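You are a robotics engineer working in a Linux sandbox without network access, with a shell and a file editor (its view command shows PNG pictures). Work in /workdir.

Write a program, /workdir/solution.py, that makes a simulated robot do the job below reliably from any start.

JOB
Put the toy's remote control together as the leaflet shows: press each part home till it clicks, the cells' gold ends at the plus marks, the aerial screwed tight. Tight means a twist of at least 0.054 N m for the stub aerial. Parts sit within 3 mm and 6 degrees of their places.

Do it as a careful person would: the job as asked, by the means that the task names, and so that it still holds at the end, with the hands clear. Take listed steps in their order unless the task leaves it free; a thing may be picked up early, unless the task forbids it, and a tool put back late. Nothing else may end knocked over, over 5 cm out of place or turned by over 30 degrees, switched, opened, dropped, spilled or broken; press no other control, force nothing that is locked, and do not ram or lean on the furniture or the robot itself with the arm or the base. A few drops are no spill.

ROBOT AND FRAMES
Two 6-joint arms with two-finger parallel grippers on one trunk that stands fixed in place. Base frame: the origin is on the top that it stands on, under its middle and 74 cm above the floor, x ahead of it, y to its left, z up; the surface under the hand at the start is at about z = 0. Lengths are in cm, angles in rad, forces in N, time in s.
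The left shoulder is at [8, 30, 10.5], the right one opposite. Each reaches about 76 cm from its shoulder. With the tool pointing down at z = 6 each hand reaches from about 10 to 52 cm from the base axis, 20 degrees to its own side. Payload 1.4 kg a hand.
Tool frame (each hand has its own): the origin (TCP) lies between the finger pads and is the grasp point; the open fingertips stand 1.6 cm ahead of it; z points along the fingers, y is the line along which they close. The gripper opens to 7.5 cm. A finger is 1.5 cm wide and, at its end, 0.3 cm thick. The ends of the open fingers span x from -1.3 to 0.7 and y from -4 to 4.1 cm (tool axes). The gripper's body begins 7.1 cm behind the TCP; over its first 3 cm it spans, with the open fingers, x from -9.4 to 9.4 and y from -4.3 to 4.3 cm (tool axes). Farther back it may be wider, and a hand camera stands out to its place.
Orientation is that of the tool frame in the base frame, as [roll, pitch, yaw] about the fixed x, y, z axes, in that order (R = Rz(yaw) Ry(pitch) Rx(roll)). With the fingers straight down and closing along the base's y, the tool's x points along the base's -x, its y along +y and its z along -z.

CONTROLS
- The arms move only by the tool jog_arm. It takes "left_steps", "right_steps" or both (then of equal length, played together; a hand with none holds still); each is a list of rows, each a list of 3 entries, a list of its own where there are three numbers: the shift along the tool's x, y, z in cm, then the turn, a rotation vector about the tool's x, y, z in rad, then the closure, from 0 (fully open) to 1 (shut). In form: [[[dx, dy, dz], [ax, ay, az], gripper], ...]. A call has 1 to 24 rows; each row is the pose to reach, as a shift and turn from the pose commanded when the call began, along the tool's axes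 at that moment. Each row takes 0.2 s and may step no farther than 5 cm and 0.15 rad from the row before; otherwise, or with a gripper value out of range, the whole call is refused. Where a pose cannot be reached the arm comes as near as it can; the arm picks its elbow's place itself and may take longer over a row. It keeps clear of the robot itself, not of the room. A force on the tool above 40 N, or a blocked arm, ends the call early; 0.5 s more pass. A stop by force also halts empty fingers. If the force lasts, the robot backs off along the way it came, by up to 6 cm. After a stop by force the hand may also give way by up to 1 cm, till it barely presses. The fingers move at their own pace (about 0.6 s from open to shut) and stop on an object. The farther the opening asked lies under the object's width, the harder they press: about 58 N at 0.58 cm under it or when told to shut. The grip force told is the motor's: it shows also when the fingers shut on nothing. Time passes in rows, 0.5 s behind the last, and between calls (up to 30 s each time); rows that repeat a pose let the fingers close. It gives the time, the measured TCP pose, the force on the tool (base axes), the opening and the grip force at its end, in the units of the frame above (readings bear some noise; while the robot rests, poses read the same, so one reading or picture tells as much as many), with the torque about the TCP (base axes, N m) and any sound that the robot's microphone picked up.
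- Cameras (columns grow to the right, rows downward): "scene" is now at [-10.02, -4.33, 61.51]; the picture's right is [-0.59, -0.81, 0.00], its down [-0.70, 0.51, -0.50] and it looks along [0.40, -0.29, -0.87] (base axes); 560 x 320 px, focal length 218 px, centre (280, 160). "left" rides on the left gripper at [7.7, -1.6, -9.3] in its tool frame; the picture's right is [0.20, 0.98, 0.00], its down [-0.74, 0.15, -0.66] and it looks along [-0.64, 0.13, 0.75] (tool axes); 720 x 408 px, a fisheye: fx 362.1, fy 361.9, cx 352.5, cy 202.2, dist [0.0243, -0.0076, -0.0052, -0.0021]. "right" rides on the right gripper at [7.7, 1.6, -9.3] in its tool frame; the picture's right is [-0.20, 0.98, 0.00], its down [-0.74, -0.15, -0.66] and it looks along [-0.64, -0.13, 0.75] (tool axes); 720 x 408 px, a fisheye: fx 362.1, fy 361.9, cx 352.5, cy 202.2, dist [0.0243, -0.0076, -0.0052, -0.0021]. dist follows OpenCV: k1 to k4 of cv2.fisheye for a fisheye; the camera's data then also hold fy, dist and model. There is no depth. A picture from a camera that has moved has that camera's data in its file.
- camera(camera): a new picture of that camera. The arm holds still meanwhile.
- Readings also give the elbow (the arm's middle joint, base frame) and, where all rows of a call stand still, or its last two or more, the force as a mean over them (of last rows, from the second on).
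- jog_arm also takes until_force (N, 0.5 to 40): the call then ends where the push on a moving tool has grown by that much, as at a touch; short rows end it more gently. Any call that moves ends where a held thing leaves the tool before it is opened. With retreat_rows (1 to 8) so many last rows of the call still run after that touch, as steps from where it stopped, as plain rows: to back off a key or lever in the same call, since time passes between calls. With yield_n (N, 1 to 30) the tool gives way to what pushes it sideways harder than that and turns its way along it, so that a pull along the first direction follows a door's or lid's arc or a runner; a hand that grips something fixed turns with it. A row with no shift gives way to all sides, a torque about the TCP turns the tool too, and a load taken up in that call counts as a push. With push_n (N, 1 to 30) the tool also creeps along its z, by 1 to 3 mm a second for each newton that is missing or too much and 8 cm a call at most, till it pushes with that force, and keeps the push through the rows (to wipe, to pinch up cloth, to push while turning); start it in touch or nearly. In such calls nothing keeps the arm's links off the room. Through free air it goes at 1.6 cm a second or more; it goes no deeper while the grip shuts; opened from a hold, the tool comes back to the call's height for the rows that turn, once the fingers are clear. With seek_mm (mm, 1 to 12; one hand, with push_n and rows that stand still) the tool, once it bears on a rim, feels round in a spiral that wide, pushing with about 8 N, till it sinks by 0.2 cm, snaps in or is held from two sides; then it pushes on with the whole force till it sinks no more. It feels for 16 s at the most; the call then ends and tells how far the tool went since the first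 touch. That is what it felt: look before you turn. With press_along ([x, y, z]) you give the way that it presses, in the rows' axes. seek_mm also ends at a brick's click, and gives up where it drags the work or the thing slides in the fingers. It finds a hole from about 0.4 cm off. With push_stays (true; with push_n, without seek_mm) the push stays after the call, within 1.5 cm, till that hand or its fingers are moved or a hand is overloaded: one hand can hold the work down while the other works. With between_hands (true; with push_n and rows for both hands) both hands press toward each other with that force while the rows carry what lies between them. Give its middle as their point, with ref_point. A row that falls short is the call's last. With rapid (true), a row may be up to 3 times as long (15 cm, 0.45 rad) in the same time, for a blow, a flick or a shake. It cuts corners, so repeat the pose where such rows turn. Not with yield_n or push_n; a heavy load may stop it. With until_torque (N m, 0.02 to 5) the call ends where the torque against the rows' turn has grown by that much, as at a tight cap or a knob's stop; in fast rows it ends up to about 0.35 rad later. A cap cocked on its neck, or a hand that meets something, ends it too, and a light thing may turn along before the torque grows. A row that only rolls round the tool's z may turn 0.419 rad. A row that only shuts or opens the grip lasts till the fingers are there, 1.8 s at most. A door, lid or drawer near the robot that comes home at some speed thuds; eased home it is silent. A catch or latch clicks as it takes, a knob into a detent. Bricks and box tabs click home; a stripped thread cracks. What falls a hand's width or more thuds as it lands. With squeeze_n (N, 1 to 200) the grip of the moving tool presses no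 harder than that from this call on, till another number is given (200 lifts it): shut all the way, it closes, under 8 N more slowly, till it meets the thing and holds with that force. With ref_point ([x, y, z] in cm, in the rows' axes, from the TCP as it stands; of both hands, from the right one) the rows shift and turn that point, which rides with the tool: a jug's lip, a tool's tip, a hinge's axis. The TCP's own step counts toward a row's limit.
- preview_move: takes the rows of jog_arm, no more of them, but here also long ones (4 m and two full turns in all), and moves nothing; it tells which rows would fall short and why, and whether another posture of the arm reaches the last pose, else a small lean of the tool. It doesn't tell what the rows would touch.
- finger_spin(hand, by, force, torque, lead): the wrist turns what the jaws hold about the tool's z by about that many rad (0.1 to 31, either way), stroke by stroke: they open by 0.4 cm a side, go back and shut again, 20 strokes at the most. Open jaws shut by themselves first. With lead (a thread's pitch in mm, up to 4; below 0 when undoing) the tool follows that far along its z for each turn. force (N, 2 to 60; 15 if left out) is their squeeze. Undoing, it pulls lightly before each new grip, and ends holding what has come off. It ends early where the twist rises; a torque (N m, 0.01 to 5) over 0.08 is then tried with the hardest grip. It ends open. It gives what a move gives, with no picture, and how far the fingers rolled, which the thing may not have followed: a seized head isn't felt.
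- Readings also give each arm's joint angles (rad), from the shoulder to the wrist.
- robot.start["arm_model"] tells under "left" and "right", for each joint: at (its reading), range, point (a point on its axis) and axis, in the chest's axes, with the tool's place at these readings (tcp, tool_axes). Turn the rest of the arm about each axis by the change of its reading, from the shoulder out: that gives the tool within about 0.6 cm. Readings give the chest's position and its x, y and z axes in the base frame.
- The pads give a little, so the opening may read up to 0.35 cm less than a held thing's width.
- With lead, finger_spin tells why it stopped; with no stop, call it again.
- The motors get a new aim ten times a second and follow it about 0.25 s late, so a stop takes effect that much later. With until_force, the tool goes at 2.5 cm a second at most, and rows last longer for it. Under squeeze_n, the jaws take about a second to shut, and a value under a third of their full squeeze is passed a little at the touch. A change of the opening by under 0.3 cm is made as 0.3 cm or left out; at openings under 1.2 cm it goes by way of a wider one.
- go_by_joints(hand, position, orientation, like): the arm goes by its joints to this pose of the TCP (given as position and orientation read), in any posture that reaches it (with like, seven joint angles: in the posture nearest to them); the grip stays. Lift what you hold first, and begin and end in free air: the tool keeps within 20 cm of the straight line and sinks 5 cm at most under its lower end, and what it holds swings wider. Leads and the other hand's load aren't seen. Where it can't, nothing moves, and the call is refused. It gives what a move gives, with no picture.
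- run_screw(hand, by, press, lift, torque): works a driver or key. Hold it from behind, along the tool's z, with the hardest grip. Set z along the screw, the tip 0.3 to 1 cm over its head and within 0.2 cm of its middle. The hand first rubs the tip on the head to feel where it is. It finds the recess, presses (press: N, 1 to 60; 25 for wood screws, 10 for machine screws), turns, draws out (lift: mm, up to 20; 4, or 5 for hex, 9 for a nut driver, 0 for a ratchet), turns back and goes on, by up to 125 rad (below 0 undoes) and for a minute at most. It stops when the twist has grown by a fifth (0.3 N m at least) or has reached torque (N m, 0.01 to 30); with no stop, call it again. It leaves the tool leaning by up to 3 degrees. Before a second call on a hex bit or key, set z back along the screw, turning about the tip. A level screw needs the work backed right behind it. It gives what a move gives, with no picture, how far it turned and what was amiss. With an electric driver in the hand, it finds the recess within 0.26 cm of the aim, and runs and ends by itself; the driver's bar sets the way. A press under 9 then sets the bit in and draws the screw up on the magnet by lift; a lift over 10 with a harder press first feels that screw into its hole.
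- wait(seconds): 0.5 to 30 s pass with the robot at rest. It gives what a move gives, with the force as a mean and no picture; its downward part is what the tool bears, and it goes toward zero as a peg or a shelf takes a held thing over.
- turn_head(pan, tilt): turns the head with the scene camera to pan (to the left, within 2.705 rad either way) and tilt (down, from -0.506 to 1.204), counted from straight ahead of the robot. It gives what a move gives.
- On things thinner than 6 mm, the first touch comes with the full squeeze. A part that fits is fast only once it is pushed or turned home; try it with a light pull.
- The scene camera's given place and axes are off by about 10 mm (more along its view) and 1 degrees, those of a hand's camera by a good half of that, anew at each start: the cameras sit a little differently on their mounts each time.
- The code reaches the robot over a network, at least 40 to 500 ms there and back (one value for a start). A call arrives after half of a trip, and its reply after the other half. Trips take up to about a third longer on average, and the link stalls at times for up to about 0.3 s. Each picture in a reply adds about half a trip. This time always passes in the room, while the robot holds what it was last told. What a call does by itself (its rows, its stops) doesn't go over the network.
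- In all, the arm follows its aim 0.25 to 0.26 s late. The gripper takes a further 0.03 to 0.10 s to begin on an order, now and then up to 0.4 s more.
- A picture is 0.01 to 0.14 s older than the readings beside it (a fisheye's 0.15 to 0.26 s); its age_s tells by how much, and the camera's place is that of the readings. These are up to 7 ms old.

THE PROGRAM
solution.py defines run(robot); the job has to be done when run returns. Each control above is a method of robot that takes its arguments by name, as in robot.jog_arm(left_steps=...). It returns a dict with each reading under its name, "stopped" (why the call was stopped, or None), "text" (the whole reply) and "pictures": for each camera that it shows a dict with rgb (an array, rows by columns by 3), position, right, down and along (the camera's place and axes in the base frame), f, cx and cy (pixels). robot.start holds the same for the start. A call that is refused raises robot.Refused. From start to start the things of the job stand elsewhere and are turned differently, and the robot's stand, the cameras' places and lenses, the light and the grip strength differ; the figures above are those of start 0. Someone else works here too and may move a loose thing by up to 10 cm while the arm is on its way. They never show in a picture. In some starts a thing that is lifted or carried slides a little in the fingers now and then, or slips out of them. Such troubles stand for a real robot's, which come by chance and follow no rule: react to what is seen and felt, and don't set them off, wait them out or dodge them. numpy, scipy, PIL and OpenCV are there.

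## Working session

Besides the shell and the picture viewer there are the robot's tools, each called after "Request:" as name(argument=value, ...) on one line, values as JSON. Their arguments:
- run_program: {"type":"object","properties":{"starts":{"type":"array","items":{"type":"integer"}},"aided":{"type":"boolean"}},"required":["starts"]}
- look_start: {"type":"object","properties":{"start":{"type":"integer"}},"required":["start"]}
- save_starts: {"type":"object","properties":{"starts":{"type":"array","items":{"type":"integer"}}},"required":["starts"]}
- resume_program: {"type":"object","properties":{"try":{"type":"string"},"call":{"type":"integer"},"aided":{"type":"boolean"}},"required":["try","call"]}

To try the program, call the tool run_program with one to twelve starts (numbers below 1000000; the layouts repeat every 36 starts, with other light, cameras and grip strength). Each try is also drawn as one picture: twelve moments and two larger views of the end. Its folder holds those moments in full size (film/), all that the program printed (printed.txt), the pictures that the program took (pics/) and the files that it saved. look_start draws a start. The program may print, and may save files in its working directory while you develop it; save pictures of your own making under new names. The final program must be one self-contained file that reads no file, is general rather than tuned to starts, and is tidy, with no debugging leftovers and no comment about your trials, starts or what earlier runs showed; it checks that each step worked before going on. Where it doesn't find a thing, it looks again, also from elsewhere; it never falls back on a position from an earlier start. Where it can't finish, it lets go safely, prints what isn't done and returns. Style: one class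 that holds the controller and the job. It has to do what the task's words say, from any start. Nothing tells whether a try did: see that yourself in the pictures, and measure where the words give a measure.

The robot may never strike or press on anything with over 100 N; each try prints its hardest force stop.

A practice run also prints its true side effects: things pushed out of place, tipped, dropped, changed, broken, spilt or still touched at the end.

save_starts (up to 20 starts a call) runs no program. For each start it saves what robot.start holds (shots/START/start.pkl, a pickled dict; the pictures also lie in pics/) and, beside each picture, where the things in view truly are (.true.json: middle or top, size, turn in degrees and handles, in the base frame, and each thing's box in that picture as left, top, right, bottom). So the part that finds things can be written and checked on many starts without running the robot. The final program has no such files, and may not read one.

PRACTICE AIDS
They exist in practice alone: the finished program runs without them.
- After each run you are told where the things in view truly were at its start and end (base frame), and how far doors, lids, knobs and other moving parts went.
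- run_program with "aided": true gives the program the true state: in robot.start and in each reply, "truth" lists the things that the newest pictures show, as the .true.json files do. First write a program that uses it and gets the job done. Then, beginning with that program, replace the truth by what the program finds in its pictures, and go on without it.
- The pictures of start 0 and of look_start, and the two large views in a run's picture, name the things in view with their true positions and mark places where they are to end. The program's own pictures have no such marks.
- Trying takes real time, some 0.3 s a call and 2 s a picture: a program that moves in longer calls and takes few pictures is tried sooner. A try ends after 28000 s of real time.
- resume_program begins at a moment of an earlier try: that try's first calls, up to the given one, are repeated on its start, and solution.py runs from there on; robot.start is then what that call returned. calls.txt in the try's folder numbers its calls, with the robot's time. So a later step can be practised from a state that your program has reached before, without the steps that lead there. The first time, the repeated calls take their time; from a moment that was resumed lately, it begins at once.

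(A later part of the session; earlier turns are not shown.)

```bash
cd /workdir; cat src/i_find.py src/j_job.py
```

```text
    # ------------------------------------------------------------ finding things

    def photograph_room(self):
        shots = []
        for pan in (0, 0.8, -0.8):
            self.call("turn_head", pan=pan, tilt=1.05)
            picture = self.call("camera", camera="scene")["pictures"]["scene"]
            shots.append(develop(picture, table_colour(picture), camera_of(picture)))
            shots[-1].hidden = self.blocked(shots[-1], [])
        return shots

    def calibrate_head(self, shots):
        """Corrects the place of the head's camera by the things that the hands have found."""
        middle = flat(25, 0)
        solids = sum([moved(inverse(middle) @ t.pose, t.kind.solids) for t in self.things], [])
        given = inverse(shots[0].camera) @ middle
        _, guess = search(shots[0], solids, [NAVY, ORANGE, PALE], given, lattice(np.eye(3), (4, 4, 0), (8, 8, 0)), count=3000)
        fitted = fit([(shots[0], solids, [])], guess, belief(given, [2, 2, 1.5, 0.02, 0.02, 0.02]), (5, 4, 3, 2, 1.5)).pose
        for shot in shots:
            shot.camera = shot.camera @ given @ inverse(fitted)

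    def map_room(self, shots):
        """Finds the leaflet and the table's edges; there are walls at two of these and a neighbour's table at the third."""
        views = np.array([ground_view(shot) for shot in shots])
        bare = views.sum(0) / np.maximum((views != 0).sum(0), 1)
        table, (depth, width) = table_frame(bare)
        inside = (abs(carry(inverse(table), GROUND)[..., :2]) < (depth, width)).all(-1)
        leaflet = leaflet_frame(bare * inside, yaw_of(table))
        self.room = [(leaflet, (0, -21, -9), (19, 21, 6)), (leaflet, (2.5, -21, -9), (16, 21, 27)),
                     (table, (depth, -200, -9), (200, 200, 99)), (table, (-200, -200, -9), (200, -width, 99)),
                     (table, (-200, width + 5, -9), (200, 200, 28)), (table, (-200, width, -9), (200, 200, -1)),
                     (table, (-200, -200, -9), (-depth, 200, -1))]

    def nearest_arms(self, point):
        return sorted(self.arms.values(), key=lambda arm: np.linalg.norm(arm.points[0, :2] - point[:2]))

    def scan(self, shot, wanted):
        """Takes from a picture the large things that are known already, and the wanted ones that it shows."""
        view = inverse(shot.camera)
        for thing in self.things:
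            if thing.pose is None or thing.holder or thing.seated is not None:
                continue
            middle = carry(view, thing.pose[:3, 3])
            twin = any(t.name == thing.name for t in wanted)
            if (thing.name in LARGE or twin) and np.linalg.norm(middle) < 50 and look_up(shot, project(shot.lens, middle))[2]:
                self.locate(shot, thing, 3.0)
        for thing in wanted:
            if thing.pose is None:
                self.locate(shot, thing, anywhere=True)

    def search_table(self, wanted):
        """Looks over the table with the hands' cameras, bit by bit, till the wanted things are found."""
        reach = np.min([np.linalg.norm(GROUND - arm.points[0] * (1, 1, 0), axis=2) for arm in self.arms.values()], 0)
        worth = ((box_gaps(self.room + self.stand, GROUND - 1.5 * EZ) > 0) & (reach > 7) & (reach < 56)) * np.exp(
            -(np.linalg.norm(GROUND - (25, -5, 0), axis=2) / 45) ** 2)
        for distance, heading in ((33, 0.0), (27, 0.9), (27, -0.9)):
            unseen = worth.copy()
            for _ in range(16):
                if all(thing.pose is not None for thing in wanted):
                    return
                density = cv2.GaussianBlur(unseen, (0, 0), 6) * (unseen > 0)
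                if density.max() < 0.04:
                    break
                point = GROUND.reshape(-1, 3)[density.argmax()]
                unseen[np.linalg.norm(GROUND - point, axis=2) < 5] = 0
                arm = self.nearest_arms(point)[0]
                if self.aim(arm, point, distance=distance, heading=heading):
                    shot = self.snap(arm)
                    self.scan(shot, wanted)
                    shot.hidden |= self.blocked(shot, self.room[:2])
                    clear = (ground_view(shot) != 0) & (np.linalg.norm(GROUND - shot.camera[:3, 3], axis=2) < distance + 11)
                    unseen[cv2.erode(clear.astype(np.uint8), np.ones((5, 5), np.uint8)) > 0] = 0
        missing = [thing.name for thing in wanted if thing.pose is None]
        if missing:
            raise RuntimeError("not found: " + ", ".join(missing))

    def find(self, thing):
        """Looks at a thing from close by; if it isn't there, looks from elsewhere and then over the whole table."""
        for _ in range(2):
            if thing.pose is None:
                self.search_table([thing])
            near, far = self.nearest_arms(thing.pose[:2, 3])
            for arm, view in ((near, {}), (near, dict(distance=28, heading=1.0)), (far, dict(distance=26)),
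                              (near, dict(distance=28, heading=-1.0))):
                if self.look_at(arm, thing, **view):
                    return
            thing.pose = thing.group = None
        raise RuntimeError(f"the {thing.name} is lost")

    def tune(self, arm):
        """Looks at a large thing from several postures, which tells how far the joints' readings are off."""
        sightings = 0
        for thing in sorted(self.things[:len(LARGE)], key=lambda t: abs(np.linalg.norm(t.pose[:2, 3] - arm.points[0, :2]) - 28)
                            + 8 * (t is self.rest)):
            for heading, lean, distance in ((0, (0, 0.1), 27), (1.3, (0.3, 0.3), 27), (-1.3, (-0.3, -0.1), 27),
                                            (0, (0, 0.5), 30), (0.4, (0, -0.1), 25)):
                sightings += self.look_at(arm, thing, distance=distance, heading=heading, lean=lean) is not None
            if sightings >= 4:
                arm.caution = 0.0
                return
        raise RuntimeError(f"the {arm.hand} hand's camera shows too little")

    def survey(self):
        for arm in self.arms.values():
            self.calibrate_camera(arm, self.robot.start["pictures"][arm.hand])
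        shots = self.photograph_room()
        self.map_room(shots)
        for arm in self.arms.values():
            self.rise(arm, 5)
        self.search_table(self.things[:len(LARGE)])
        for arm in self.arms.values():
            self.tune(arm)
        self.search_table(self.things)
        self.calibrate_head(shots)
        self.map_room(shots)

    # ------------------------------------------------------------ the job

    def station_costs(self, poses):
        """How awkward the work would be with the case at each of the poses."""
        spots = [(x, y, 2.0, yaw) for x, y in ((4.1, BOARD_ROW), (-4.1, BOARD_ROW), (2.8, CELL_ROW), (-2.8, CELL_ROW))
                 for yaw in (0, PI)]
        spots += [(9.3, CELL_ROW, 0.5, 0), (-9.3, CELL_ROW, 0.5, PI), (0, -4.9, 0.5, -PI / 2)]
        spots += [(STUD, BOARD_ROW, 3.4, yaw) for yaw in np.arange(-1.8, 1.9, 0.45)]
        tools = (poses[:, None] @ np.array([flat(x, y) @ grasp(0, z, yaw) for x, y, z, yaw in spots])).reshape(-1, 4, 4)
        costs = np.array([self.awkwardness(arm, tools, 2.5, self.remote()).reshape(len(poses), -1) for arm in self.arms.values()])
        parts = np.minimum(costs[..., 0:8:2], costs[..., 1:8:2])
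        turning = (costs[..., 11:] < 1.3).sum(2).max(0)
        return (np.minimum(parts.min(0), 6).sum(1) + 0.3 * np.minimum(parts.max(0), 3).sum(1)
                + np.minimum(costs[..., 8:11].min(0), 2).sum(1) / 2 + 0.6 * np.maximum(6 - turning, 0) ** 1.5)

    def settle_case(self, patience):
        """Moves the case to where both hands can work on it, unless it lies about as well where it is."""
        self.find(self.case)
        spots = []
        for poses in self.free_spots(self.case):
            if len(spots) < 9 and all(np.linalg.norm(poses[0][:2, 3] - other[0][:2, 3]) > 3.5 for other in spots):
                spots.append(poses)
        poses = np.vstack([self.case.pose[None]] + spots)
        costs = self.station_costs(poses)
        self.trace("station", (costs[0], costs.min(), poses[costs.argmin()][:2, 3], yaw_of(poses[costs.argmin()])))
        if costs[0] > costs.min() + patience:
            better = costs < costs.min() + patience / 2
            plan = self.fetch(self.case, poses[better], self.remote(), extra=2 * costs[better])
            self.set_down(plan.arm, poses[better][plan.goal])
            self.find(self.case)

    def demands(self, place):
        """The seats in which a part may be put on a place, what lies in the fingers' way there, and how tool poses suit."""
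        period = KINDS[place.name].period or PI / 6
        seats = [place.pose @ flat(0, 0, 0, yaw) for yaw in np.arange(0, 2 * PI - 0.01, period)]
        if place.name == "cell":
            plus = self.plus[int(place.pose[0, 3] < 0)]
            if abs(plus) < 0.3:
                raise RuntimeError("the plus mark can't be made out")
            seats = [place.pose @ flat(0, 0, 0, PI * (plus < 0))]
        sweeps = {hand: self.sweep(arm) for hand, arm in self.arms.items() if place.name == "aerial"}

        def suits(arm, tools):
            yaws = np.arctan2(*-(inverse(self.case.pose) @ tools)[:, 1::-1, 0].T)
            if sweeps:
                first, last = sweeps[arm.hand]
                return abs(yaws - first) + 3 * (2.4 - first + last)
            return np.where(place.free | (abs(np.sin(yaws)) < 0.3), 0.0, np.inf)

        tilt = pose(place.pose[:3, 3], place.tilt * EX) @ pose(-place.pose[:3, 3])
        return Rec(seats=seats, tilt=tilt, goals=self.case.pose @ tilt @ seats, suits=suits,
                   skip=[t for t in self.remote() if t.name != "aerial"])

    def stand_up(self, part, demands):
        """Tips a lying switch over its lower edge till it falls onto its base."""
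        upright = new_thing("switch")
        onward = self.place_costs(upright, demands.goals, demands.skip, demands.suits).min(0)
        spots = []
        for poses in self.free_spots(part, part.pose[:2, 3]) [:1] + self.free_spots(part):
            if len(spots) < 5 and all(np.linalg.norm(poses[0][:2, 3] - other[0][:2, 3]) > 5 for other in spots):
                spots.append(poses)
        poses = np.vstack(spots)
        further = (self.place_costs(upright, poses, [part]) + onward + [hold.cost for hold in GRASPS["switch"]]).min((1, 2))
        tipped = [pose((0, -1, 0), lean * EX) @ pose((0, 1, 0)) @ inverse(LYING) for lean in (0.37, 0.55)]
        goals = (poses[:, None] @ tipped).reshape(-1, 4, 4)
        plan = self.fetch(part, goals, extra=np.repeat(np.minimum(further, 5), 2))
        self.set_down(plan.arm, goals[plan.goal])
        part.name, part.kind, part.pose = upright.name, upright.kind, poses[plan.goal // 2]
        self.find(part)

    def bring(self, part, place):
        """Takes a part to its place and puts it on its pins."""
        self.find(part)
        demands = self.demands(place)
        if part.name == "lying switch":
            self.stand_up(part, demands)
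        plan = self.fetch(part, demands.goals, demands.skip, demands.suits)
        arm, seat = plan.arm, demands.seats[plan.goal]
        part.in_tool = part.anchor = part.in_tool @ inverse(demands.tilt @ seat) @ seat
        self.approach(arm, place, seat)
        self.clicked = False
        if place.entered is None:
            self.steer(arm, shifted(seat, place.rim * EZ), 0.07, 5, self.tap)
        else:
            self.insert(arm, place, seat)
        if part.name == "aerial":
            arm.held = part.holder = None
            part.seated, part.fast = shifted(seat, -0.2 * EZ), True
            self.put(self.case, self.case.pose)
            return
        self.let_go(arm, 0.45 if place.pose[1, 3] < 0 else 0.7)
        self.rise(arm, 4.5)
        part.fast = self.clicked
        part.seated = seat if part.fast or place.spot is None else shifted(seat, 0.4 * EZ)
        self.sight(arm, self.case)

    def square_cover(self, part):
        """Pushes the battery cover, which lies beside its pins, flush with the case."""
        arm = self.nearest_arms(self.case.pose[:2, 3])[0]
        if not self.aim(arm, carry(self.case.pose, (0, CELL_ROW, 2)), distance=18):
            return
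        shot = self.snap(arm)
        self.locate(shot, self.case)
        found = self.check_seat(shot, part, flat(0, -1.92, 1.78), (0.3, 0.15, 0.03, 0.01, 0.003, 0.02))
        along, across = found.miss[0], -found.miss[1] + 7 * abs(found.miss[5])
        if across > 0.05 or abs(along) < 0.08:
            self.shove(flat(0, -3.1, 0, -PI / 2))
        if abs(along) > 0.04:
            self.shove(flat(7.5 * np.sign(along), -1.92, 0, PI * (along < 0)))

    def check_seat(self, shot, part, seat, sigmas):
        """Fits a part near a pose in the case's frame, and tells how far it is from there."""
        view = inverse(shot.camera) @ self.case.pose
        found = self.rate(shot, part, view @ seat, belief(view @ seat, sigmas), (10, 6, 4, 2.5, 1.5), [(self.solids(self.case), view)])
        found.miss = offset(view @ seat, found.pose)
        self.trace("seat", (part.name, round(found.quality, 2), round(found.score, 2), found.miss))
        return found

    def fasten(self, part, place):
        """Makes a part that lies on its place sit home."""
        seat = pose(place.pose[:3, 3], part.seated[:3, :3])
        if place.spot is None:
            arm = min(self.arms.values(), key=lambda a: np.linalg.norm(self.tool(a)[:3, 3] - part.pose[:3, 3]))
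            found = self.check_seat(self.snap(arm), part, seat, (0.1, 0.1, 0.05, 0.02, 0.02, 0.02))
            part.fast = found.merit > 0.9 and np.linalg.norm(found.miss[:2]) < 0.25
        else:
            skip = [t for t in self.remote() if t is part or t.name not in ("aerial", "knob", "switch")]
            part.fast = self.push_home(place.spot, skip)
        if part.fast:
            part.seated = seat
            return
        if part.name == "battery cover":
            self.square_cover(part)
        raise RuntimeError(f"the {part.name} does not sit home")

    def tighten(self, part):
        arm = min(self.arms.values(), key=lambda a: np.linalg.norm(self.tool(a)[:3, 3] - part.pose[:3, 3]))
        twist = self.screw(arm)
        part.seated[2, 3] = 2.63
        self.set_opening(arm, 2.0)
        self.rise(arm, 9)
        if twist < 1.2 * TIGHT:
            raise RuntimeError("the aerial is not tight")

    def fit_part(self, place):
        part = next((t for t in self.things if t.place is place), None)
        if part is None:
            spare = [t for t in self.things if t.place is None and t.name.endswith(place.name)]
            part = min(spare, key=lambda t: np.inf if t.pose is None else np.linalg.norm(t.pose[:2, 3] - self.case.pose[:2, 3]))
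            part.place = place
        if part.seated is None:
            self.bring(part, place)
        if part.name == "aerial":
            self.tighten(part)
        elif not part.fast:
            self.fasten(part, place)

    def free_hands(self):
        """Puts down what a hand still holds, and lifts the hands."""
        for arm in self.arms.values():
            part = arm.held
            if part is not None and self.opening(arm) < 0.6:
                self.let_go(arm, 2.5)
                part.pose, part.seen = flat(*part.pose[:2, 3], part.kind.stand, yaw_of(part.pose)), False
            elif part is not None:
                self.rise(arm, 3)
                self.put_aside(arm)
            elif 0.6 < self.opening(arm) and arm.closure == 1:
                self.set_opening(arm, self.opening(arm) + 0.7)
            if self.tool(arm)[2, 3] < 9:
                self.rise(arm, 10 - self.tool(arm)[2, 3])

    def put_aside(self, arm):
        part = arm.held
        for poses in self.free_spots(part, self.tool(arm)[:2, 3])[::3]:
            costs = self.awkwardness(arm, poses @ inverse(part.in_tool), self.opening(arm) + 1.2, [part])
            if costs.min() < 2:
                return self.set_down(arm, poses[costs.argmin()])
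        raise RuntimeError(f"there is no room for the {part.name}")

    def attempt(self, step, *arguments):
        """Does a step; where it goes wrong, frees the hands, looks for the case again and begins anew."""
        for left in range(7, -1, -1):
            try:
                return step(*arguments)
            except (RuntimeError, ValueError, cv2.error) as trouble:
                self.trace("TROUBLE", trouble)
                self.free_hands()
                if not left:
                    raise
                if self.case.seen:
                    self.find(self.case)

    def work(self):
        done = 0
        try:
            self.attempt(self.survey)
            self.attempt(self.settle_case, 1.5)
            for place in PLACES:
                self.attempt(self.fit_part, place)
                done += 1
            self.free_hands()
        except (RuntimeError, ValueError, cv2.error) as trouble:
            print(f"Stopped because {trouble}. Not done: " + ", ".join(place.name for place in PLACES[done:]))


def run(robot):
    Assembler(robot).work()
```

```bash
cd /workdir; cat dev/ov.sh dev/lg.sh mk.sh dev/replay.py; ls dev; cat dev/none.py; sed -n 1,140p dev/hooks.py 2>/dev/null; ls runs | tail -5; ls runs/* | tail -20
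```

```text
#!/bin/bash
# overview of a batch
for d in /workdir/runs/$(printf %03d $1)_start${2:-*}; do echo "== ${d##*_start}: $(grep -c . $d/printed.txt)"; awk '/^STEP/{step=$2":"$3} /TROUBLE/{c=$2; $1="";$2=""; k=step $0; if(k!=last){if(last!="")print "  ",first,last,"x" n; n=0; first=c}; last=k; n++} /SLIP|LANDED|Error/{print substr($0,1,150)} END{if(last!="")print "  ",first,last,"x" n}' $d/log.txt; done
#!/bin/sh
# lg.sh run [extra grep -v pattern] [width]
cat /workdir/runs/$(printf %03d ${1%%:*})_start${1##*:}/log.txt | cut -c1-${3:-200} | grep -v "^    [a-zA-Z~ ]*[~^]\| loc .*q0.[6-9].*[0-9]\] *\(e[0-9.]*\)\? [0-9.]*s$\| held .*q0.[5-9]\|   miss\|^cam .*True${2:+\|$2}"
#!/bin/sh
cd /workdir; cat src/[a-y]_*.py dev/devcls.py "$1" > solution.py; shift
[ -n "$1" ] && python -c "import base64,zlib,sys;print('\nSTATE =',[base64.b64encode(zlib.compress(open(f,'rb').read())) for f in sys.argv[1:]])" "$@" >> solution.py
python -c "import ast;ast.parse(open('solution.py').read())"
exec(open('/workdir/dev/lib.py').read())
for _f in [''.join(open(f).read() for f in sorted(glob.glob('/workdir/src/[e-y]_*.py')))]: exec(compile(_f,'cls','exec'))
exec(open('/workdir/dev/devcls.py').read().replace("open('log.txt', 'w')","sys.stdout").split('class Dev')[0])
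class Off(Assembler):
    def trace(s,*a): pass
    def get(s,n,k=0): return [t for t in s.things if t.name==n][k]
def rundir(run):
    r,s=str(run).split(':'); return f'/workdir/runs/{int(r):03d}_start{s}'
def snaps(d): return sorted(int(os.path.basename(f)[4:-4]) for f in glob.glob(d+'/snap*.pkl'))
def picfile(d,i):
    P=sorted((int(os.path.basename(f).split('_')[0]),f) for f in glob.glob(d+'/pics/*.png') if 'scene' not in f); S=snaps(d)
    return P[S.index(i)-len(S)][1]
def load(run,i):
    d=rundir(run); D=pickle.load(open(f'{d}/snap{i:03d}.pkl','rb')); a=thaw(Off.__new__(Off),D['state']); h=D['hand']
    D['picture']['rgb']=cv2.imread(picfile(d,i))[:,:,::-1].copy()
    a.call=lambda *x,**k:dict(pictures={h:D['picture']}); a.D=D
    return a,a.snap(a.arms[h],D['floor'])
def state(run,k): return thaw(Off.__new__(Off),pickle.load(open(f'{rundir(run)}/state{k}.pkl','rb')))
def layout(s):
    f='/workdir/dev/layouts.json'
    if os.path.exists(f): return json.load(open(f))[s%36]
    seen={}
    for c in ['scene','right','left']:
        for t in json.load(open(f'/workdir/shots/{s}/pics/000_{c}.true.json'))['things']: seen[(t['name'],tuple(t['centre']))]=t
    return list(seen.values())
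def world(s):
    st=pickle.load(open(f'/workdir/shots/{s}/start.pkl','rb')); a=Off(Rec(start=st)); a.call=lambda *x,**k:dict(pictures=st['pictures'])
    for arm in a.arms.values(): arm.caution=0
    for t in sorted(layout(s),key=lambda t:'rest' not in t['name']):
        th=[k for k in a.things if k.name==TN.get(t['name']) and k.pose is None]
        if th: th=th[0]; th.pose=flat(*t['centre'][:2],t['centre'][2] if th.name=='cell' else a.support(th,t['centre'][:2]).height,np.radians(t['yaw'])); th.truth=t; th.seen=True
    a.things=[t for t in a.things if t.pose is not None]
    a.shots=a.photograph_room()[:1]; a.calibrate_head(a.shots); a.map_room(a.shots)
    return a
an1.py
base.py
case.pkl
case_cams.npy
cat.py
col0.pkl
col0.py
d1a.pkl
d1b.pkl
data1.py
devcls.py
ed.py
fing.pkl
fing0.py
fing1.py
fingV.pkl
fit0.py
fit_battery-cell.pkl
fit_battery-cover.pkl
fit_circuit-board.pkl
fit_face-cover.pkl
fit_horn-button.pkl
fit_lever-knob.pkl
fit_lever-switch.pkl
fit_parts-rest.pkl
fit_radio-module.pkl
fit_remote-control-case.pkl
fit_stub-aerial.pkl
fkdata.pkl
fkerr.py
kin.py
lay.py
leaf.py
lg.sh
lib.py
m_all.py
m_case.py
m_case2.py
m_ref.py
mock.py
mont.py
none.py
old
ov.sh
par_battery-cell.pkl
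par_battery-cover.pkl
par_circuit-board.pkl
par_face-cover.pkl
par_horn-button.pkl
par_lever-knob.pkl
par_lever-switch.pkl
par_parts-rest.pkl
par_radio-module.pkl
par_stub-aerial.pkl
pick.py
plot.py
r_aer.py
r_cell.py
refit.py
replay.py
show.py
smoke.sh
sweep.py
sweep_21.pkl
sweep_3.pkl
t_fing.py
t_ik.py
t_reach.py
top.py
x_prev.py
x_survey.py

042_start115
042_start116
042_start117
042_start118
042_start119
snap968.pkl
snap974.pkl
snap976.pkl
snap991.pkl
snap997.pkl
solution.py
state0.pkl
state1006.pkl
state109.pkl
state1103.pkl
state178.pkl
state236.pkl
state352.pkl
state391.pkl
state439.pkl
state473.pkl
state523.pkl
state75.pkl
state77.pkl
state889.pkl
```

```bash
cd /workdir; cat dev/devcls.py dev/cat.py dev/none.py dev/smoke.sh; dev/ov.sh 42
```

```text
import pickle, time, traceback, os
np.set_printoptions(suppress=True, linewidth=200, precision=2)
TN = {'remote control case': 'case', 'parts rest': 'rest', 'circuit board': 'board', 'lever switch': 'lying switch', 'horn button': 'button', 'radio module': 'module',
      'face cover': 'face cover', 'lever knob': 'knob', 'stub aerial': 'aerial', 'battery cell': 'cell', 'battery cover': 'battery cover'}
LOG = open('log.txt', 'w')
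def log(*a):
    print(*a, file=LOG); LOG.flush()
def fmt(T): return np.r_[T[:3, 3], np.degrees(Rotation.from_matrix(T[:3, :3]).as_euler('xyz'))].round(2).tolist()
def tw(o): return f'{o[:3].round(2).tolist()} {np.degrees(o[3:]).round(1).tolist()}'
def freeze(d):
    idx = lambda x, L: None if x is None else [t is x for t in L].index(True)
    ts = [Rec(**dict(vars(t), kind=None, place=idx(t.place, PLACES))) for t in d.things]
    arms = {h: Rec(**dict(vars(a), held=idx(a.held, d.things))) for h, a in d.arms.items()}
    st = {k: v for k, v in vars(d).items() if k not in ('robot', 'things', 'case', 'rest', 'arms', 'picture', 'reading', 'shots', 'dropped')}
    st.update(things=ts, arms=arms, reading={k: v for k, v in d.reading.items() if k not in ('pictures', 'arm_model')})
    return st
def thaw(d, st):
    vars(d).update(st)
    for t in d.things: t.kind = KINDS[t.name]; t.place = None if t.place is None else PLACES[t.place]
    for a in d.arms.values(): a.held = None if a.held is None else d.things[a.held]
    d.case, d.rest = d.things[:2]
    return d
class Dev(Assembler):
    calls = 0; dropped = None; truth = []; pressing = False; pressed = -9; step = 0; skipping = 0; stop_after = 99
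    def call(self, control, **a):
        try: r = super().call(control, **a)
        finally: self.calls += 1
        if control == 'camera':
            self.picture = r['pictures'][a['camera']]; self.truth = r.get('truth', [])
            if self.dropped is not None:
                c = [t for t in self.truth if TN.get(t['name'], '#').endswith(self.dropped.name) and np.linalg.norm(self.dropped.pose[:2, 3] - t['centre'][:2]) < 12]
                if c: log('   LANDED', [(t['centre'], t['foot_top_z'], t['yaw'], t['tilt']) for t in c]); self.dropped = None
        else:
            extra = [l for l in r['text'].split('\n') if not l.startswith(('t:', 'stops so far', 'left_', 'right_', 'chest', 'head', 'left joints', 'right joints'))]
            if extra or r['stopped']: log('   !!', f'c{self.calls}', r['stopped'], extra)
        return r
    def grip(self, arm, force):
        r = super().grip(arm, force); self.gripped = r['t']; log('   grip', f'c{self.calls}', self.opening(arm), r[arm.hand + '_gripper_force'], r[arm.hand + '_ft_force']); return r
    def snap(self, arm, floor=None):
        shot = super().snap(arm, floor); shot.n = self.calls
        pickle.dump(dict(picture=dict(self.picture, rgb=None), hand=arm.hand, floor=floor, state=freeze(self)), open(f'snap{self.calls:03d}.pkl', 'wb'))
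        return shot
    def terr(self, thing):
        c = [t for t in self.truth if TN.get(t['name'], '#').endswith(thing.name)]
        if not c: return ''
        mid = carry(thing.pose, (thing.kind.high + thing.kind.low) / 2)
        t = min(c, key=lambda t: np.linalg.norm(mid[:2] - t['centre'][:2])); e = mid[:2] - t['centre'][:2]
        return f'e{np.linalg.norm(e):.1f}' + (' WRONG' if np.linalg.norm(e) > 3 and thing.name not in LARGE or np.linalg.norm(e) > 5 else '')
    def locate(self, shot, thing, *a, **k):
        t0 = time.process_time(); r = super().locate(shot, thing, *a, **k)
        if r is not None or thing.pose is not None:
            log(f' loc {shot.n} {shot.arm.hand[0]} {thing.name}', None if r is None else f'q{r.quality:.2f} s{r.score:.2f} n{r.count} {fmt(thing.pose)} {self.terr(thing)}', f'{time.process_time() - t0:.1f}s')
        if r is not None: pickle.dump((thing.name, [t.name for t in self.things if t.fast] if thing is self.case else None, r.pose), open(f'fit{shot.n:03d}.pkl', 'ab'))
        return r
    def measure_held(self, shot, *a, **k):
        r = super().measure_held(shot, *a, **k); p = shot.arm.held
        log(f' held {shot.n} {p.name} {a} q{r.quality:.2f} s{r.score:.2f} n{r.count} d', tw(np.kron(np.eye(2), p.in_tool[:3, :3]) @ offset(p.in_tool, shot.arm.mount @ r.pose)), 'open', self.opening(shot.arm))
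        pickle.dump((p.name, None, r.pose), open(f'fit{shot.n:03d}.pkl', 'ab'))
        return r
    def check_seat(self, shot, part, *a):
        r = super().check_seat(shot, part, *a); pickle.dump((part.name, None, r.pose), open(f'fit{shot.n:03d}.pkl', 'ab')); return r
    def truth_rel(self, name):
        c = [t for t in self.truth if t['name'] == 'remote control case']
        if not c: return None
        C = inverse(flat(*c[0]['centre'][:2], 0, np.radians(c[0]['yaw'])))
        out = [(carry(C, t['centre']).round(2).tolist(), t['foot_top_z'], round(float(wrap(t['yaw'] - c[0]['yaw'], 360))), t['tilt']) for t in self.truth if TN.get(t['name'], '').endswith(name)]
        return [o for o in out if np.linalg.norm(o[0][:2]) < 8]
    def get(self, name, k=0): return [t for t in self.things if t.name == name][k]
    def trace(self, what, value):
        log('  ', what, f'c{self.calls}', tw(value) if isinstance(value, np.ndarray) and value.shape == (6,) else str(value).replace('np.float64', '').replace('array', ''))
        if what == 'TROUBLE' and 'slipped' in str(value):
            arm = [a for a in self.arms.values() if a.held][0]; self.dropped = arm.held; log('   SLIP', arm.held.name, fmt(self.tool(arm) @ arm.held.in_tool), 'since grip', round(self.reading['t'] - self.gripped, 1))
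        if what == 'TROUBLE':
            log('      at', ' < '.join(f'{f.name}:{f.lineno}' for f in traceback.extract_tb(value.__traceback__)[::-1] if f.name not in ('attempt',)))
    def calibrate_camera(self, arm, picture):
        r = super().calibrate_camera(arm, picture); log('cam', arm.hand, r); return r
    def tune(self, arm):
        super().tune(arm); log('   bias', f'c{self.calls}', np.degrees(arm.bias).round(1), np.degrees(np.sqrt(np.diag(arm.spread))).round(2))
    def state(self, arm, tag):
        r = self.reading; h = arm.hand
        rel = inverse(self.case.pose) @ self.tool(arm) @ arm.held.in_tool if arm.held else inverse(self.case.pose) @ self.tool(arm) @ pose((0, 0, TIP))
        log('  ', tag, f'c{self.calls}', *np.round(fmt(rel), 2), 'F', *r[h + '_ft_force'], 'o', r[h + '_opening'])
    def compare(self, arm, seat, *a):
        m = super().compare(arm, seat, *a)
        if self.pressed == self.calls - 1: self.state(arm, 'TAP'); log('      truth', self.truth_rel(arm.held.name))
        return m
    def regrip(self, arm, yaw):
        super().regrip(arm, yaw); log('   regrip', self.truth_rel('aerial'), fmt(self.case.pose))
    def checkpoint(self):
        pickle.dump(freeze(self), open(f'state{self.calls}.pkl', 'wb'))
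    def touch(self, arm, *a, **k):
        r = super().touch(arm, *a, **k); self.pressed = self.calls; self.state(arm, f'touch'); return r
    def press(self, arm, *a, **k):
        self.pressing = True
        try: return super().press(arm, *a, **k)
        finally: self.pressing = False; self.pressed = self.calls
    def jog(self, arm, *a, **k):
        r = super().jog(arm, *a, **k)
        if self.pressing: self.state(arm, 'press')
        return r
    def attempt(self, step, *a):
        if self.skipping: self.skipping -= 1; return
        if self.step > self.stop_after: return
        self.checkpoint(); c, t0 = self.calls, time.process_time(); name = a[0].name if a and isinstance(a[0], Rec) else step.__name__
        log('STEP', self.step, name, 'CHECKPOINT', self.calls)
        super().attempt(step, *a); self.step += 1
        log('DONE', name, f'calls {self.calls - c} cpu {time.process_time() - t0:.0f} t {self.reading["t"]:.0f}', self.truth_rel(name) if a and isinstance(a[0], Rec) else '')
STATE = None
def make(robot):
    if STATE is None: return Dev(robot)
    import base64, zlib
    key = lambda s: sum(np.abs(np.subtract(s['reading'][h + '_position'], robot.start[h + '_position'])).sum() for h in HANDS) if 'left_position' in robot.start else abs(s['reading']['t'] - robot.start.get('t', 0))
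    d = thaw(Dev.__new__(Dev), min([pickle.loads(zlib.decompress(base64.b64decode(s))) for s in STATE], key=key)); d.robot = robot; d.skipping = d.step
    return d
def run(robot, stop_after=99):
    d = make(robot); d.stop_after = stop_after
    try: d.work()
    except Exception: log(traceback.format_exc()); print('CRASH')
    log('END', d.calls)
# cat.py scale crop run:start:ids ...
import sys,os,cv2,numpy as np
exec(open('/workdir/dev/replay.py').read())
sc=float(sys.argv[1]); mode=sys.argv[2]; ims=[]
for spec in sys.argv[3:]:
  run_,ids=spec.rsplit(':',1); d=rundir(run_)
  for i in ids.split(','):
    raw=i.endswith('r'); cl=i.endswith('c'); i=int(i.rstrip('rc')); a,shot=load(run_,i); F=[]
    try:
        f=open(f'{d}/fit{i:03d}.pkl','rb')
        while not raw: F.append(pickle.load(f))
    except (EOFError,FileNotFoundError): pass
    F=[(n,a.solids(a.case) if n=='case' else KINDS[n].solids,T) for n,s,T in F]
    F=list({(n,)+tuple((T[:3,3]/3).round()):(n,s,T) for n,s,T in F}.values())
    items=[visible_edges(shot,s,T,[(b[1],b[2]) for b in F if b[0]!=n],0.12/sc).pixels for n,s,T in F]
    crop=None if mode=='auto' and items else [0,0,720,408] if mode in('full','auto') else [int(v) for v in mode.split(',')]
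    ims.append(draw(classes(shot)[:,:,::-1] if cl else a.D['picture']['rgb'],items[-1:] if crop is None else items,crop,sc,text=f'{run_}:{i}'))
cv2.imwrite('/workdir/pics/m.png',sheet(ims,1560))

#!/bin/bash
cd /workdir; export OMP_NUM_THREADS=1
for s in "$@"; do timeout 560 python dev/mock.py $s > /tmp/m$s.txt 2>&1 & done; wait
for s in "$@"; do tail -4 /tmp/m$s.txt | cut -c1-200; grep -h "TROUBLE\|  at \|Error" /tmp/mock/$s/log.txt | cut -c1-150 | head -12; done
== 108: 1
   SLIP face cover [27.7, -44.64, 5.01, 0.35, -0.85, -112.32] since grip 4.4
   LANDED [([27.8, -46.8, 0.7], [0.0, 1.4], -125.0, 0)]
   c362 7:face  the face cover has slipped out x1
   c388 7:face  the case is not where it was x1
   c529 10:aerial  the aerial is not where it was x1
   c654 10:aerial  the fingers missed the aerial x7
== 109: 1
   c184 4:switch  the lying switch is not where it was x1
   c217 4:switch  the switch is not where it was x1
   c488 10:aerial  the aerial is not where it was x1
   c565 10:aerial  the aerial does not go onto its pins x1
   c586 10:aerial  the aerial is not where it was x1
   c591 10:aerial  no hand reaches the place for the aerial x5
== 110: 0
   c353 7:face  the case is not where it was x1
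   c949 11:cell  the cell does not sit home x1
== 111: 1
   SLIP case [28.51, -9.69, 4.74, 0.0, 0.04, 101.96] since grip 2.6
   LANDED [([28.2, -9.0, 1.7], [0.0, 3.4], 104.0, 0)]
   c88 1:settle_case  the case has slipped out x1
   c163 3:switch  the lying switch is not where it was x8
== 112: 1
   c45 1:settle_case  the case has been moved x1
   SLIP lying switch [15.9, -36.26, 5.61, 0.89, -0.71, -156.54] since grip 6.4
   LANDED [([15.5, -36.6, 1.0], [0.0, 2.0], -171.0, 90), ([13.2, -44.1, 1.0], [0.0, 2.0], 174.0, 90)]
   c131 3:switch  the lying switch has slipped out x1
   c418 8:knob  the knob is not where it was x8
== 113: 1
   c374 7:face  a pose is out of reach x1
   c475 7:face  the face cover does not sit home x7
== 114: 0
   c215 3:switch  the switch has been moved x1
   c374 4:switch  the switch does not go onto its pins x1
   c1088 12:cell  the cell does not sit home x1
== 115: 1
   c115 3:switch  the lying switch has been moved x1
   c198 4:switch  the lying switch is not where it was x8
== 116: 1
   c408 9:knob  the knob is not where it was x8
== 117: 1
   SLIP board [37.69, 23.64, 11.9, 6.91, -11.68, -48.52] since grip 4.1
   LANDED [([38.6, 31.0, 1.0], [0.0, 2.0], -63.0, 4)]
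   c111 2:board  the board has slipped out x1
   c165 3:switch  the lying switch is not where it was x1
   c842 11:cell  the cell has been moved x1
   c923 11:cell  the cell does not sit home x1
== 118: 1
   c146 3:switch  the lying switch is not where it was x1
   c1488 10:aerial  the aerial is not tight x1
   c1775 10:aerial  a pose is out of reach x1
   c2040 10:aerial  the fingers missed the aerial x1
   c2063 10:aerial  the case is not where it was x3
   c2287 10:aerial  the fingers missed the aerial x1
   c2306 10:aerial  the case is not where it was x1
== 119: 1
   c246 5:button  the button is not where it was x1
   c263 5:button  the grip on the button failed x3
   c538 10:aerial  the aerial is not where it was x2
   c963 11:cell  the cell does not sit home x2
   c1059 12:cell  the cell does not sit home x2
   c1179 13:battery  the case is not where it was x2
   c1261 13:battery  the battery cover does not sit home x3
   c1381 13:battery  the case is not where it was x1
   c1422 13:battery  the battery cover does not sit home x1
   c1460 13:battery  the case is not where it was x1
```

```bash
cd /workdir; dev/lg.sh 42:108 | awk '/^STEP 10/{p=1} p' | cut -c1-170 | head -120
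```

```text
STEP 10 aerial CHECKPOINT 513
   plan c516 ('aerial', 'right', (0.7020082023223848), (0.7020082023223847))
   touch c528 -0.29 -12.74 0.57 -178.98 2.1 -132.22 F -1.5 -0.3 5.1 o 2.99
 loc 529 r aerial None 0.3s
   TROUBLE c529 the aerial is not where it was
      at sight:1409 < pick:1427 < fetch:1346 < bring:1834 < fit_part:1909
   plan c536 ('aerial', 'right', (0.7702778045305436), (0.7702778045305412))
   touch c546 -0.58 -12.83 0.53 -179.54 1.32 -148.54 F -0.2 1.0 4.0 o 2.99
 loc 547 r aerial q0.56 s0.60 n153 [27.11, 2.44, 0.54, 1.15, 0.98, 7.34] e0.8 0.3s
   grip c553 1.28 57.9 [0.7, 0.1, -0.1]
   hold c553 [0.06, -0.1, -0.0] [-0.1, -0.0, 0.0]
   !! c560 None ["right hand out of reach, approached as far as the arm can: row 11 (row 11: the arm would meet the robot's body; short by 0.4 cm and 0.0 rad)"]
   !! c562 None ["right hand out of reach, approached as far as the arm can: row 9 (row 9: the arm would meet the robot's body; short by 0.4 cm and 0.0 rad)"]
   !! c563 None ["right hand out of reach, approached as far as the arm can: row 1 (row 1: the arm would meet the robot's body; short by 0.0 cm and 0.0 rad)"]
   touch c563 6.63 1.25 3.92 -0.11 0.53 -89.96 F 0.1 0.0 -0.6 o 1.28
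   TAP c564 6.68 1.28 3.93 -0.05 0.58 -89.84 F 0.1 0.0 -0.6 o 1.28
      truth [([6.76, 1.2, 7.6], [4.0, 11.2], 156, 1)]
   !! c566 None ["right hand out of reach, approached as far as the arm can: row 3 (row 3: the arm would meet the robot's body; short by 0.0 cm and 0.0 rad)"]
   touch c566 7.08 1.08 3.06 0.3 0.05 -89.78 F -0.2 -0.7 1.1 o 1.28
 held 567 aerial () q0.45 s0.51 n69 d [0.02, 0.03, -0.01] [-0.3, 0.5, 0.0] open 1.28
   TAP c567 7.03 1.07 3.08 -0.28 -0.19 -89.89 F -0.2 -0.7 1.1 o 1.28
      truth [([6.91, 0.87, 7.0], [3.4, 10.6], 156, 1)]
   !! c568 None ["right hand out of reach, approached as far as the arm can: row 2 (row 2: the arm would meet the robot's body; short by 0.8 cm and 0.035 rad)"]
   press c568 7.02 1.1 3.07 -0.25 -0.14 -89.89 F -1.0 -1.4 2.2 o 1.28
   press c569 7.33 0.14 4.03 0.54 -2.69 -89.9 F -0.7 0.0 -0.8 o 1.28
   TAP c570 7.25 0.14 3.98 0.23 -2.99 -89.84 F -0.7 0.0 -0.8 o 1.28
      truth [([7.15, 0.13, 7.9], [4.3, 11.6], 156, 3)]
   touch c572 7.1 0.92 2.73 0.49 -0.91 -89.89 F -0.6 0.4 4.2 o 1.28
 held 573 aerial () q0.48 s0.53 n67 d [-0.03, -0.0, 0.01] [0.1, -0.3, 0.0] open 1.28
   TAP c573 7.14 0.88 2.78 0.81 -0.76 -90.03 F -0.6 0.4 4.2 o 1.28
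      truth [([6.84, 0.56, 7.0], [3.4, 10.6], 156, 1)]
   !! c574 None ["right hand out of reach, approached as far as the arm can: row 1 (row 1: the arm would meet the robot's body; short by 0.6 cm and 0.017 rad)"]
   press c574 7.15 0.88 2.79 0.81 -0.76 -90.03 F -0.3 0.9 4.0 o 1.28
   press c575 7.52 0.03 3.48 2.11 -3.15 -90.09 F 0.6 0.6 -0.5 o 1.28
   TAP c576 7.53 0.07 3.39 2.02 -3.2 -89.89 F 0.6 0.6 -0.5 o 1.28
      truth [([7.13, -0.09, 7.6], [4.0, 11.3], 156, 4)]
   !! c578 None ["right hand out of reach, approached as far as the arm can: row 6 (row 6: the arm would meet the robot's body; short by 0.0 cm and 0.0 rad)"]
   touch c578 7.16 0.73 2.73 0.85 -1.24 -90.17 F 0.2 0.2 3.7 o 1.28
   TAP c579 7.13 0.68 2.77 0.97 -0.99 -90.21 F 0.2 0.2 3.7 o 1.28
      truth [([6.87, 0.42, 7.0], [3.4, 10.6], 156, 2)]
   !! c580 None ["right hand out of reach, approached as far as the arm can: row 1 (row 1: the arm would meet the robot's body; short by 0.4 cm and 0.017 rad)"]
   press c580 7.14 0.68 2.78 0.97 -0.99 -90.21 F 0.6 -0.1 3.8 o 1.28
   press c581 7.54 -0.19 3.42 2.23 -3.34 -90.09 F -0.5 0.4 -0.9 o 1.28
   TAP c582 7.55 -0.1 3.38 2.11 -2.98 -89.95 F -0.5 0.4 -0.9 o 1.28
      truth [([7.17, -0.23, 7.6], [4.0, 11.3], 156, 4)]
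   !! c584 None ["right hand out of reach, approached as far as the arm can: row 5 (row 5: the arm would meet the robot's body; short by 0.0 cm and 0.0 rad)"]
   touch c584 7.15 0.87 2.75 0.76 -1.09 -90.34 F 0.5 0.5 0.1 o 1.28
 held 585 aerial () q0.47 s0.57 n73 d [-0.05, -0.01, 0.0] [0.1, -0.2, -0.0] open 1.28
   TAP c585 7.17 0.8 2.81 1.17 -1.08 -90.43 F 0.5 0.5 0.1 o 1.28
      truth [([6.84, 0.56, 7.0], [3.4, 10.7], 156, 2)]
   !! c586 None ["right hand out of reach, approached as far as the arm can: row 1 (row 1: the arm would meet the robot's body; short by 0.5 cm and 0.017 rad)"]
   press c586 7.17 0.8 2.82 1.17 -1.08 -90.43 F 0.4 -1.1 0.4 o 1.28
   press c587 7.72 -0.07 4.05 2.65 -3.71 -90.18 F -0.1 0.3 -0.6 o 1.28
   TAP c588 7.67 -0.04 3.96 2.44 -3.48 -90.29 F -0.1 0.3 -0.6 o 1.28
      truth [([7.22, -0.15, 8.2], [4.5, 11.9], 156, 5)]
   touch c590 7.0 0.9 2.42 0.49 -0.72 -90.23 F -0.9 0.0 2.2 o 1.28
 held 591 aerial () q0.49 s0.53 n61 d [-0.14, -0.0, 0.0] [-0.2, -0.4, 0.0] open 1.28
   TAP c591 7.15 1.02 2.49 0.58 -0.37 -90.13 F -0.9 0.0 2.2 o 1.28
      truth [([6.65, 0.45, 7.0], [3.4, 10.6], 156, 2)]
   !! c592 None ["right hand out of reach, approached as far as the arm can: row 2 (row 2: the arm would meet the robot's body; short by 0.9 cm and 0.035 rad)"]
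   press c592 7.25 1.1 2.49 0.68 -0.43 -90.02 F 1.3 -0.2 1.7 o 1.28
   press c593 7.74 0.13 3.42 1.82 -2.76 -89.74 F 1.0 1.5 -1.5 o 1.28
 held 594 aerial () q0.44 s0.59 n66 d [0.04, -0.0, -0.03] [-0.2, 1.3, -0.1] open 1.28
   TAP c594 7.67 0.12 3.39 0.85 -3.67 -89.73 F 1.0 1.5 -1.5 o 1.28
      truth [([7.17, -0.23, 7.9], [4.3, 11.6], 156, 4)]
   touch c596 7.07 0.94 2.11 0.28 -0.95 -89.93 F 0.5 -0.4 0.8 o 1.28
   TAP c597 7.15 0.96 2.15 0.69 -0.65 -89.85 F 0.5 -0.4 0.8 o 1.28
      truth [([6.59, 0.36, 6.7], [3.0, 10.3], 156, 2)]
   !! c598 None ["right hand out of reach, approached as far as the arm can: row 1 (row 1: the arm would meet the robot's body; short by 0.5 cm and 0.017 rad)"]
   press c598 7.13 0.98 2.07 0.69 -0.65 -89.85 F 0.6 -0.1 0.3 o 1.28
   press c599 7.86 -0.09 3.47 2.3 -3.53 -90.19 F 0.2 0.9 -0.3 o 1.28
   TAP c600 7.85 -0.04 3.4 2.42 -3.41 -90.27 F 0.2 0.9 -0.3 o 1.28
      truth [([7.14, -0.46, 7.9], [4.3, 11.6], 156, 5)]
   touch c602 6.74 1.23 1.96 0.19 -0.35 -89.85 F 0.9 -1.4 -0.9 o 1.28
   TAP c603 6.74 1.18 2.09 0.23 -0.57 -89.75 F 0.9 -1.4 -0.9 o 1.28
      truth [([6.2, 0.49, 6.5], [2.9, 10.1], 156, 1)]
   !! c604 None ["right hand out of reach, approached as far as the arm can: row 1 (row 1: the arm would meet the robot's body; short by 0.5 cm and 0.017 rad)"]
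   press c604 6.72 1.16 2.09 0.22 -0.57 -89.8 F 1.1 -0.5 0.7 o 1.28
   press c605 7.27 0.2 3.27 1.72 -3.29 -89.9 F -1.1 -0.6 0.0 o 1.28
 held 606 aerial () q0.47 s0.58 n69 d [-0.01, 0.0, 0.0] [-0.1, -0.1, 0.0] open 1.28
   TAP c606 7.29 0.29 3.16 1.68 -3.02 -89.81 F -1.1 -0.6 0.0 o 1.28
      truth [([6.64, -0.14, 7.7], [4.0, 11.3], 156, 4)]
   !! c608 None ["right hand out of reach, approached as far as the arm can: row 6 (row 6: the arm would meet the robot's body; short by 0.0 cm and 0.0 rad)"]
   touch c608 7.09 0.84 2.32 0.61 -1.12 -89.83 F 0.2 -0.3 -0.2 o 1.28
   TAP c609 7.09 0.75 2.33 1.43 -0.5 -90.01 F 0.2 -0.3 -0.2 o 1.28
      truth [([6.62, 0.22, 6.7], [3.1, 10.3], 156, 2)]
   !! c610 None ["right hand out of reach, approached as far as the arm can: row 1 (row 1: the arm would meet the robot's body; short by 0.6 cm and 0.017 rad)"]
   press c610 7.08 0.75 2.32 1.43 -0.5 -90.01 F 0.3 -0.8 0.2 o 1.28
   press c611 7.82 -0.31 3.5 2.8 -3.1 -90.19 F -0.1 0.2 -0.5 o 1.28
   TAP c612 7.81 -0.25 3.46 2.61 -3.03 -89.99 F -0.1 0.2 -0.5 o 1.28
      truth [([7.18, -0.59, 7.8], [4.2, 11.5], 156, 5)]
   !! c614 None ["right hand out of reach, approached as far as the arm can: row 6 (row 6: the arm would meet the robot's body; short by 0.0 cm and 0.0 rad)"]
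   touch c614 7.03 0.86 2.47 0.37 -0.97 -89.86 F 0.2 0.3 0.2 o 1.28
   TAP c615 7.06 0.82 2.54 0.38 -1.12 -89.9 F 0.2 0.3 0.2 o 1.28
      truth [([6.59, 0.36, 7.0], [3.3, 10.6], 156, 3)]
   !! c616 None ["right hand out of reach, approached as far as the arm can: row 1 (row 1: the arm would meet the robot's body; short by 0.5 cm and 0.017 rad)"]
   press c616 7.06 0.82 2.54 0.38 -1.12 -89.9 F 0.2 -0.4 -0.5 o 1.28
   press c617 7.68 -0.19 3.87 1.8 -4.29 -89.9 F 0.4 -0.3 0.2 o 1.28
 held 618 aerial () q0.49 s0.59 n69 d [0.02, 0.01, -0.0] [-0.1, 0.1, 0.0] open 1.28
   TAP c618 7.6 -0.2 3.81 1.7 -4.19 -89.96 F 0.4 -0.3 0.2 o 1.28
      truth [([7.06, -0.4, 8.2], [4.6, 11.9], 156, 6)]
   touch c620 7.1 1.04 2.08 0.36 -0.67 -89.98 F 0.0 -0.5 1.0 o 1.28
   TAP c621 7.17 1.1 2.15 0.52 -0.54 -89.91 F 0.0 -0.5 1.0 o 1.28
      truth [([6.59, 0.36, 6.8], [3.2, 10.5], 156, 2)]
   !! c622 None ["right hand out of reach, approached as far as the arm can: row 1 (row 1: the arm would meet the robot's body; short by 0.4 cm and 0.017 rad)"]
   press c622 7.14 1.1 2.1 0.54 -0.27 -89.92 F 0.3 0.0 0.1 o 1.28
   press c623 7.78 0.07 3.33 1.95 -3.36 -89.89 F -1.0 -0.1 0.1 o 1.28
 held 624 aerial () q0.43 s0.53 n59 d [0.02, 0.0, -0.01] [-0.1, 0.3, 0.0] open 1.28
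   TAP c624 7.75 0.05 3.25 1.64 -3.59 -90.02 F -1.0 -0.1 0.1 o 1.28
      truth [([7.06, -0.4, 7.9], [4.3, 11.6], 156, 5)]
   touch c626 6.92 1.04 2.07 0.29 -0.4 -90.07 F 0.5 -0.2 -0.7 o 1.28
   TAP c627 6.94 1.02 2.16 -0.15 -1.15 -89.99 F 0.5 -0.2 -0.7 o 1.28
      truth [([6.37, 0.38, 6.6], [3.0, 10.3], 156, 2)]
   !! c628 None ["right hand out of reach, approached as far as the arm can: row 1 (row 1: the arm would meet the robot's body; short by 0.5 cm and 0.017 rad)"]
   press c628 6.89 1.04 2.08 -0.24 -1.09 -89.99 F -0.1 -0.1 0.3 o 1.28
   press c629 7.49 0.12 3.33 1.21 -4.0 -89.93 F 0.4 0.8 0.1 o 1.28
   TAP c630 7.46 0.12 3.28 1.09 -3.76 -90.01 F 0.4 0.8 0.1 o 1.28
      truth [([6.81, -0.24, 7.8], [4.2, 11.5], 157, 5)]
   !! c632 None ["right hand out of reach, approached as far as the arm can: row 6 (row 6: the arm would meet the robot's body; short by 0.0 cm and 0.0 rad)"]
   touch c632 7.07 0.95 2.19 0.35 -0.68 -90.12 F 0.5 0.6 0.6 o 1.28
```

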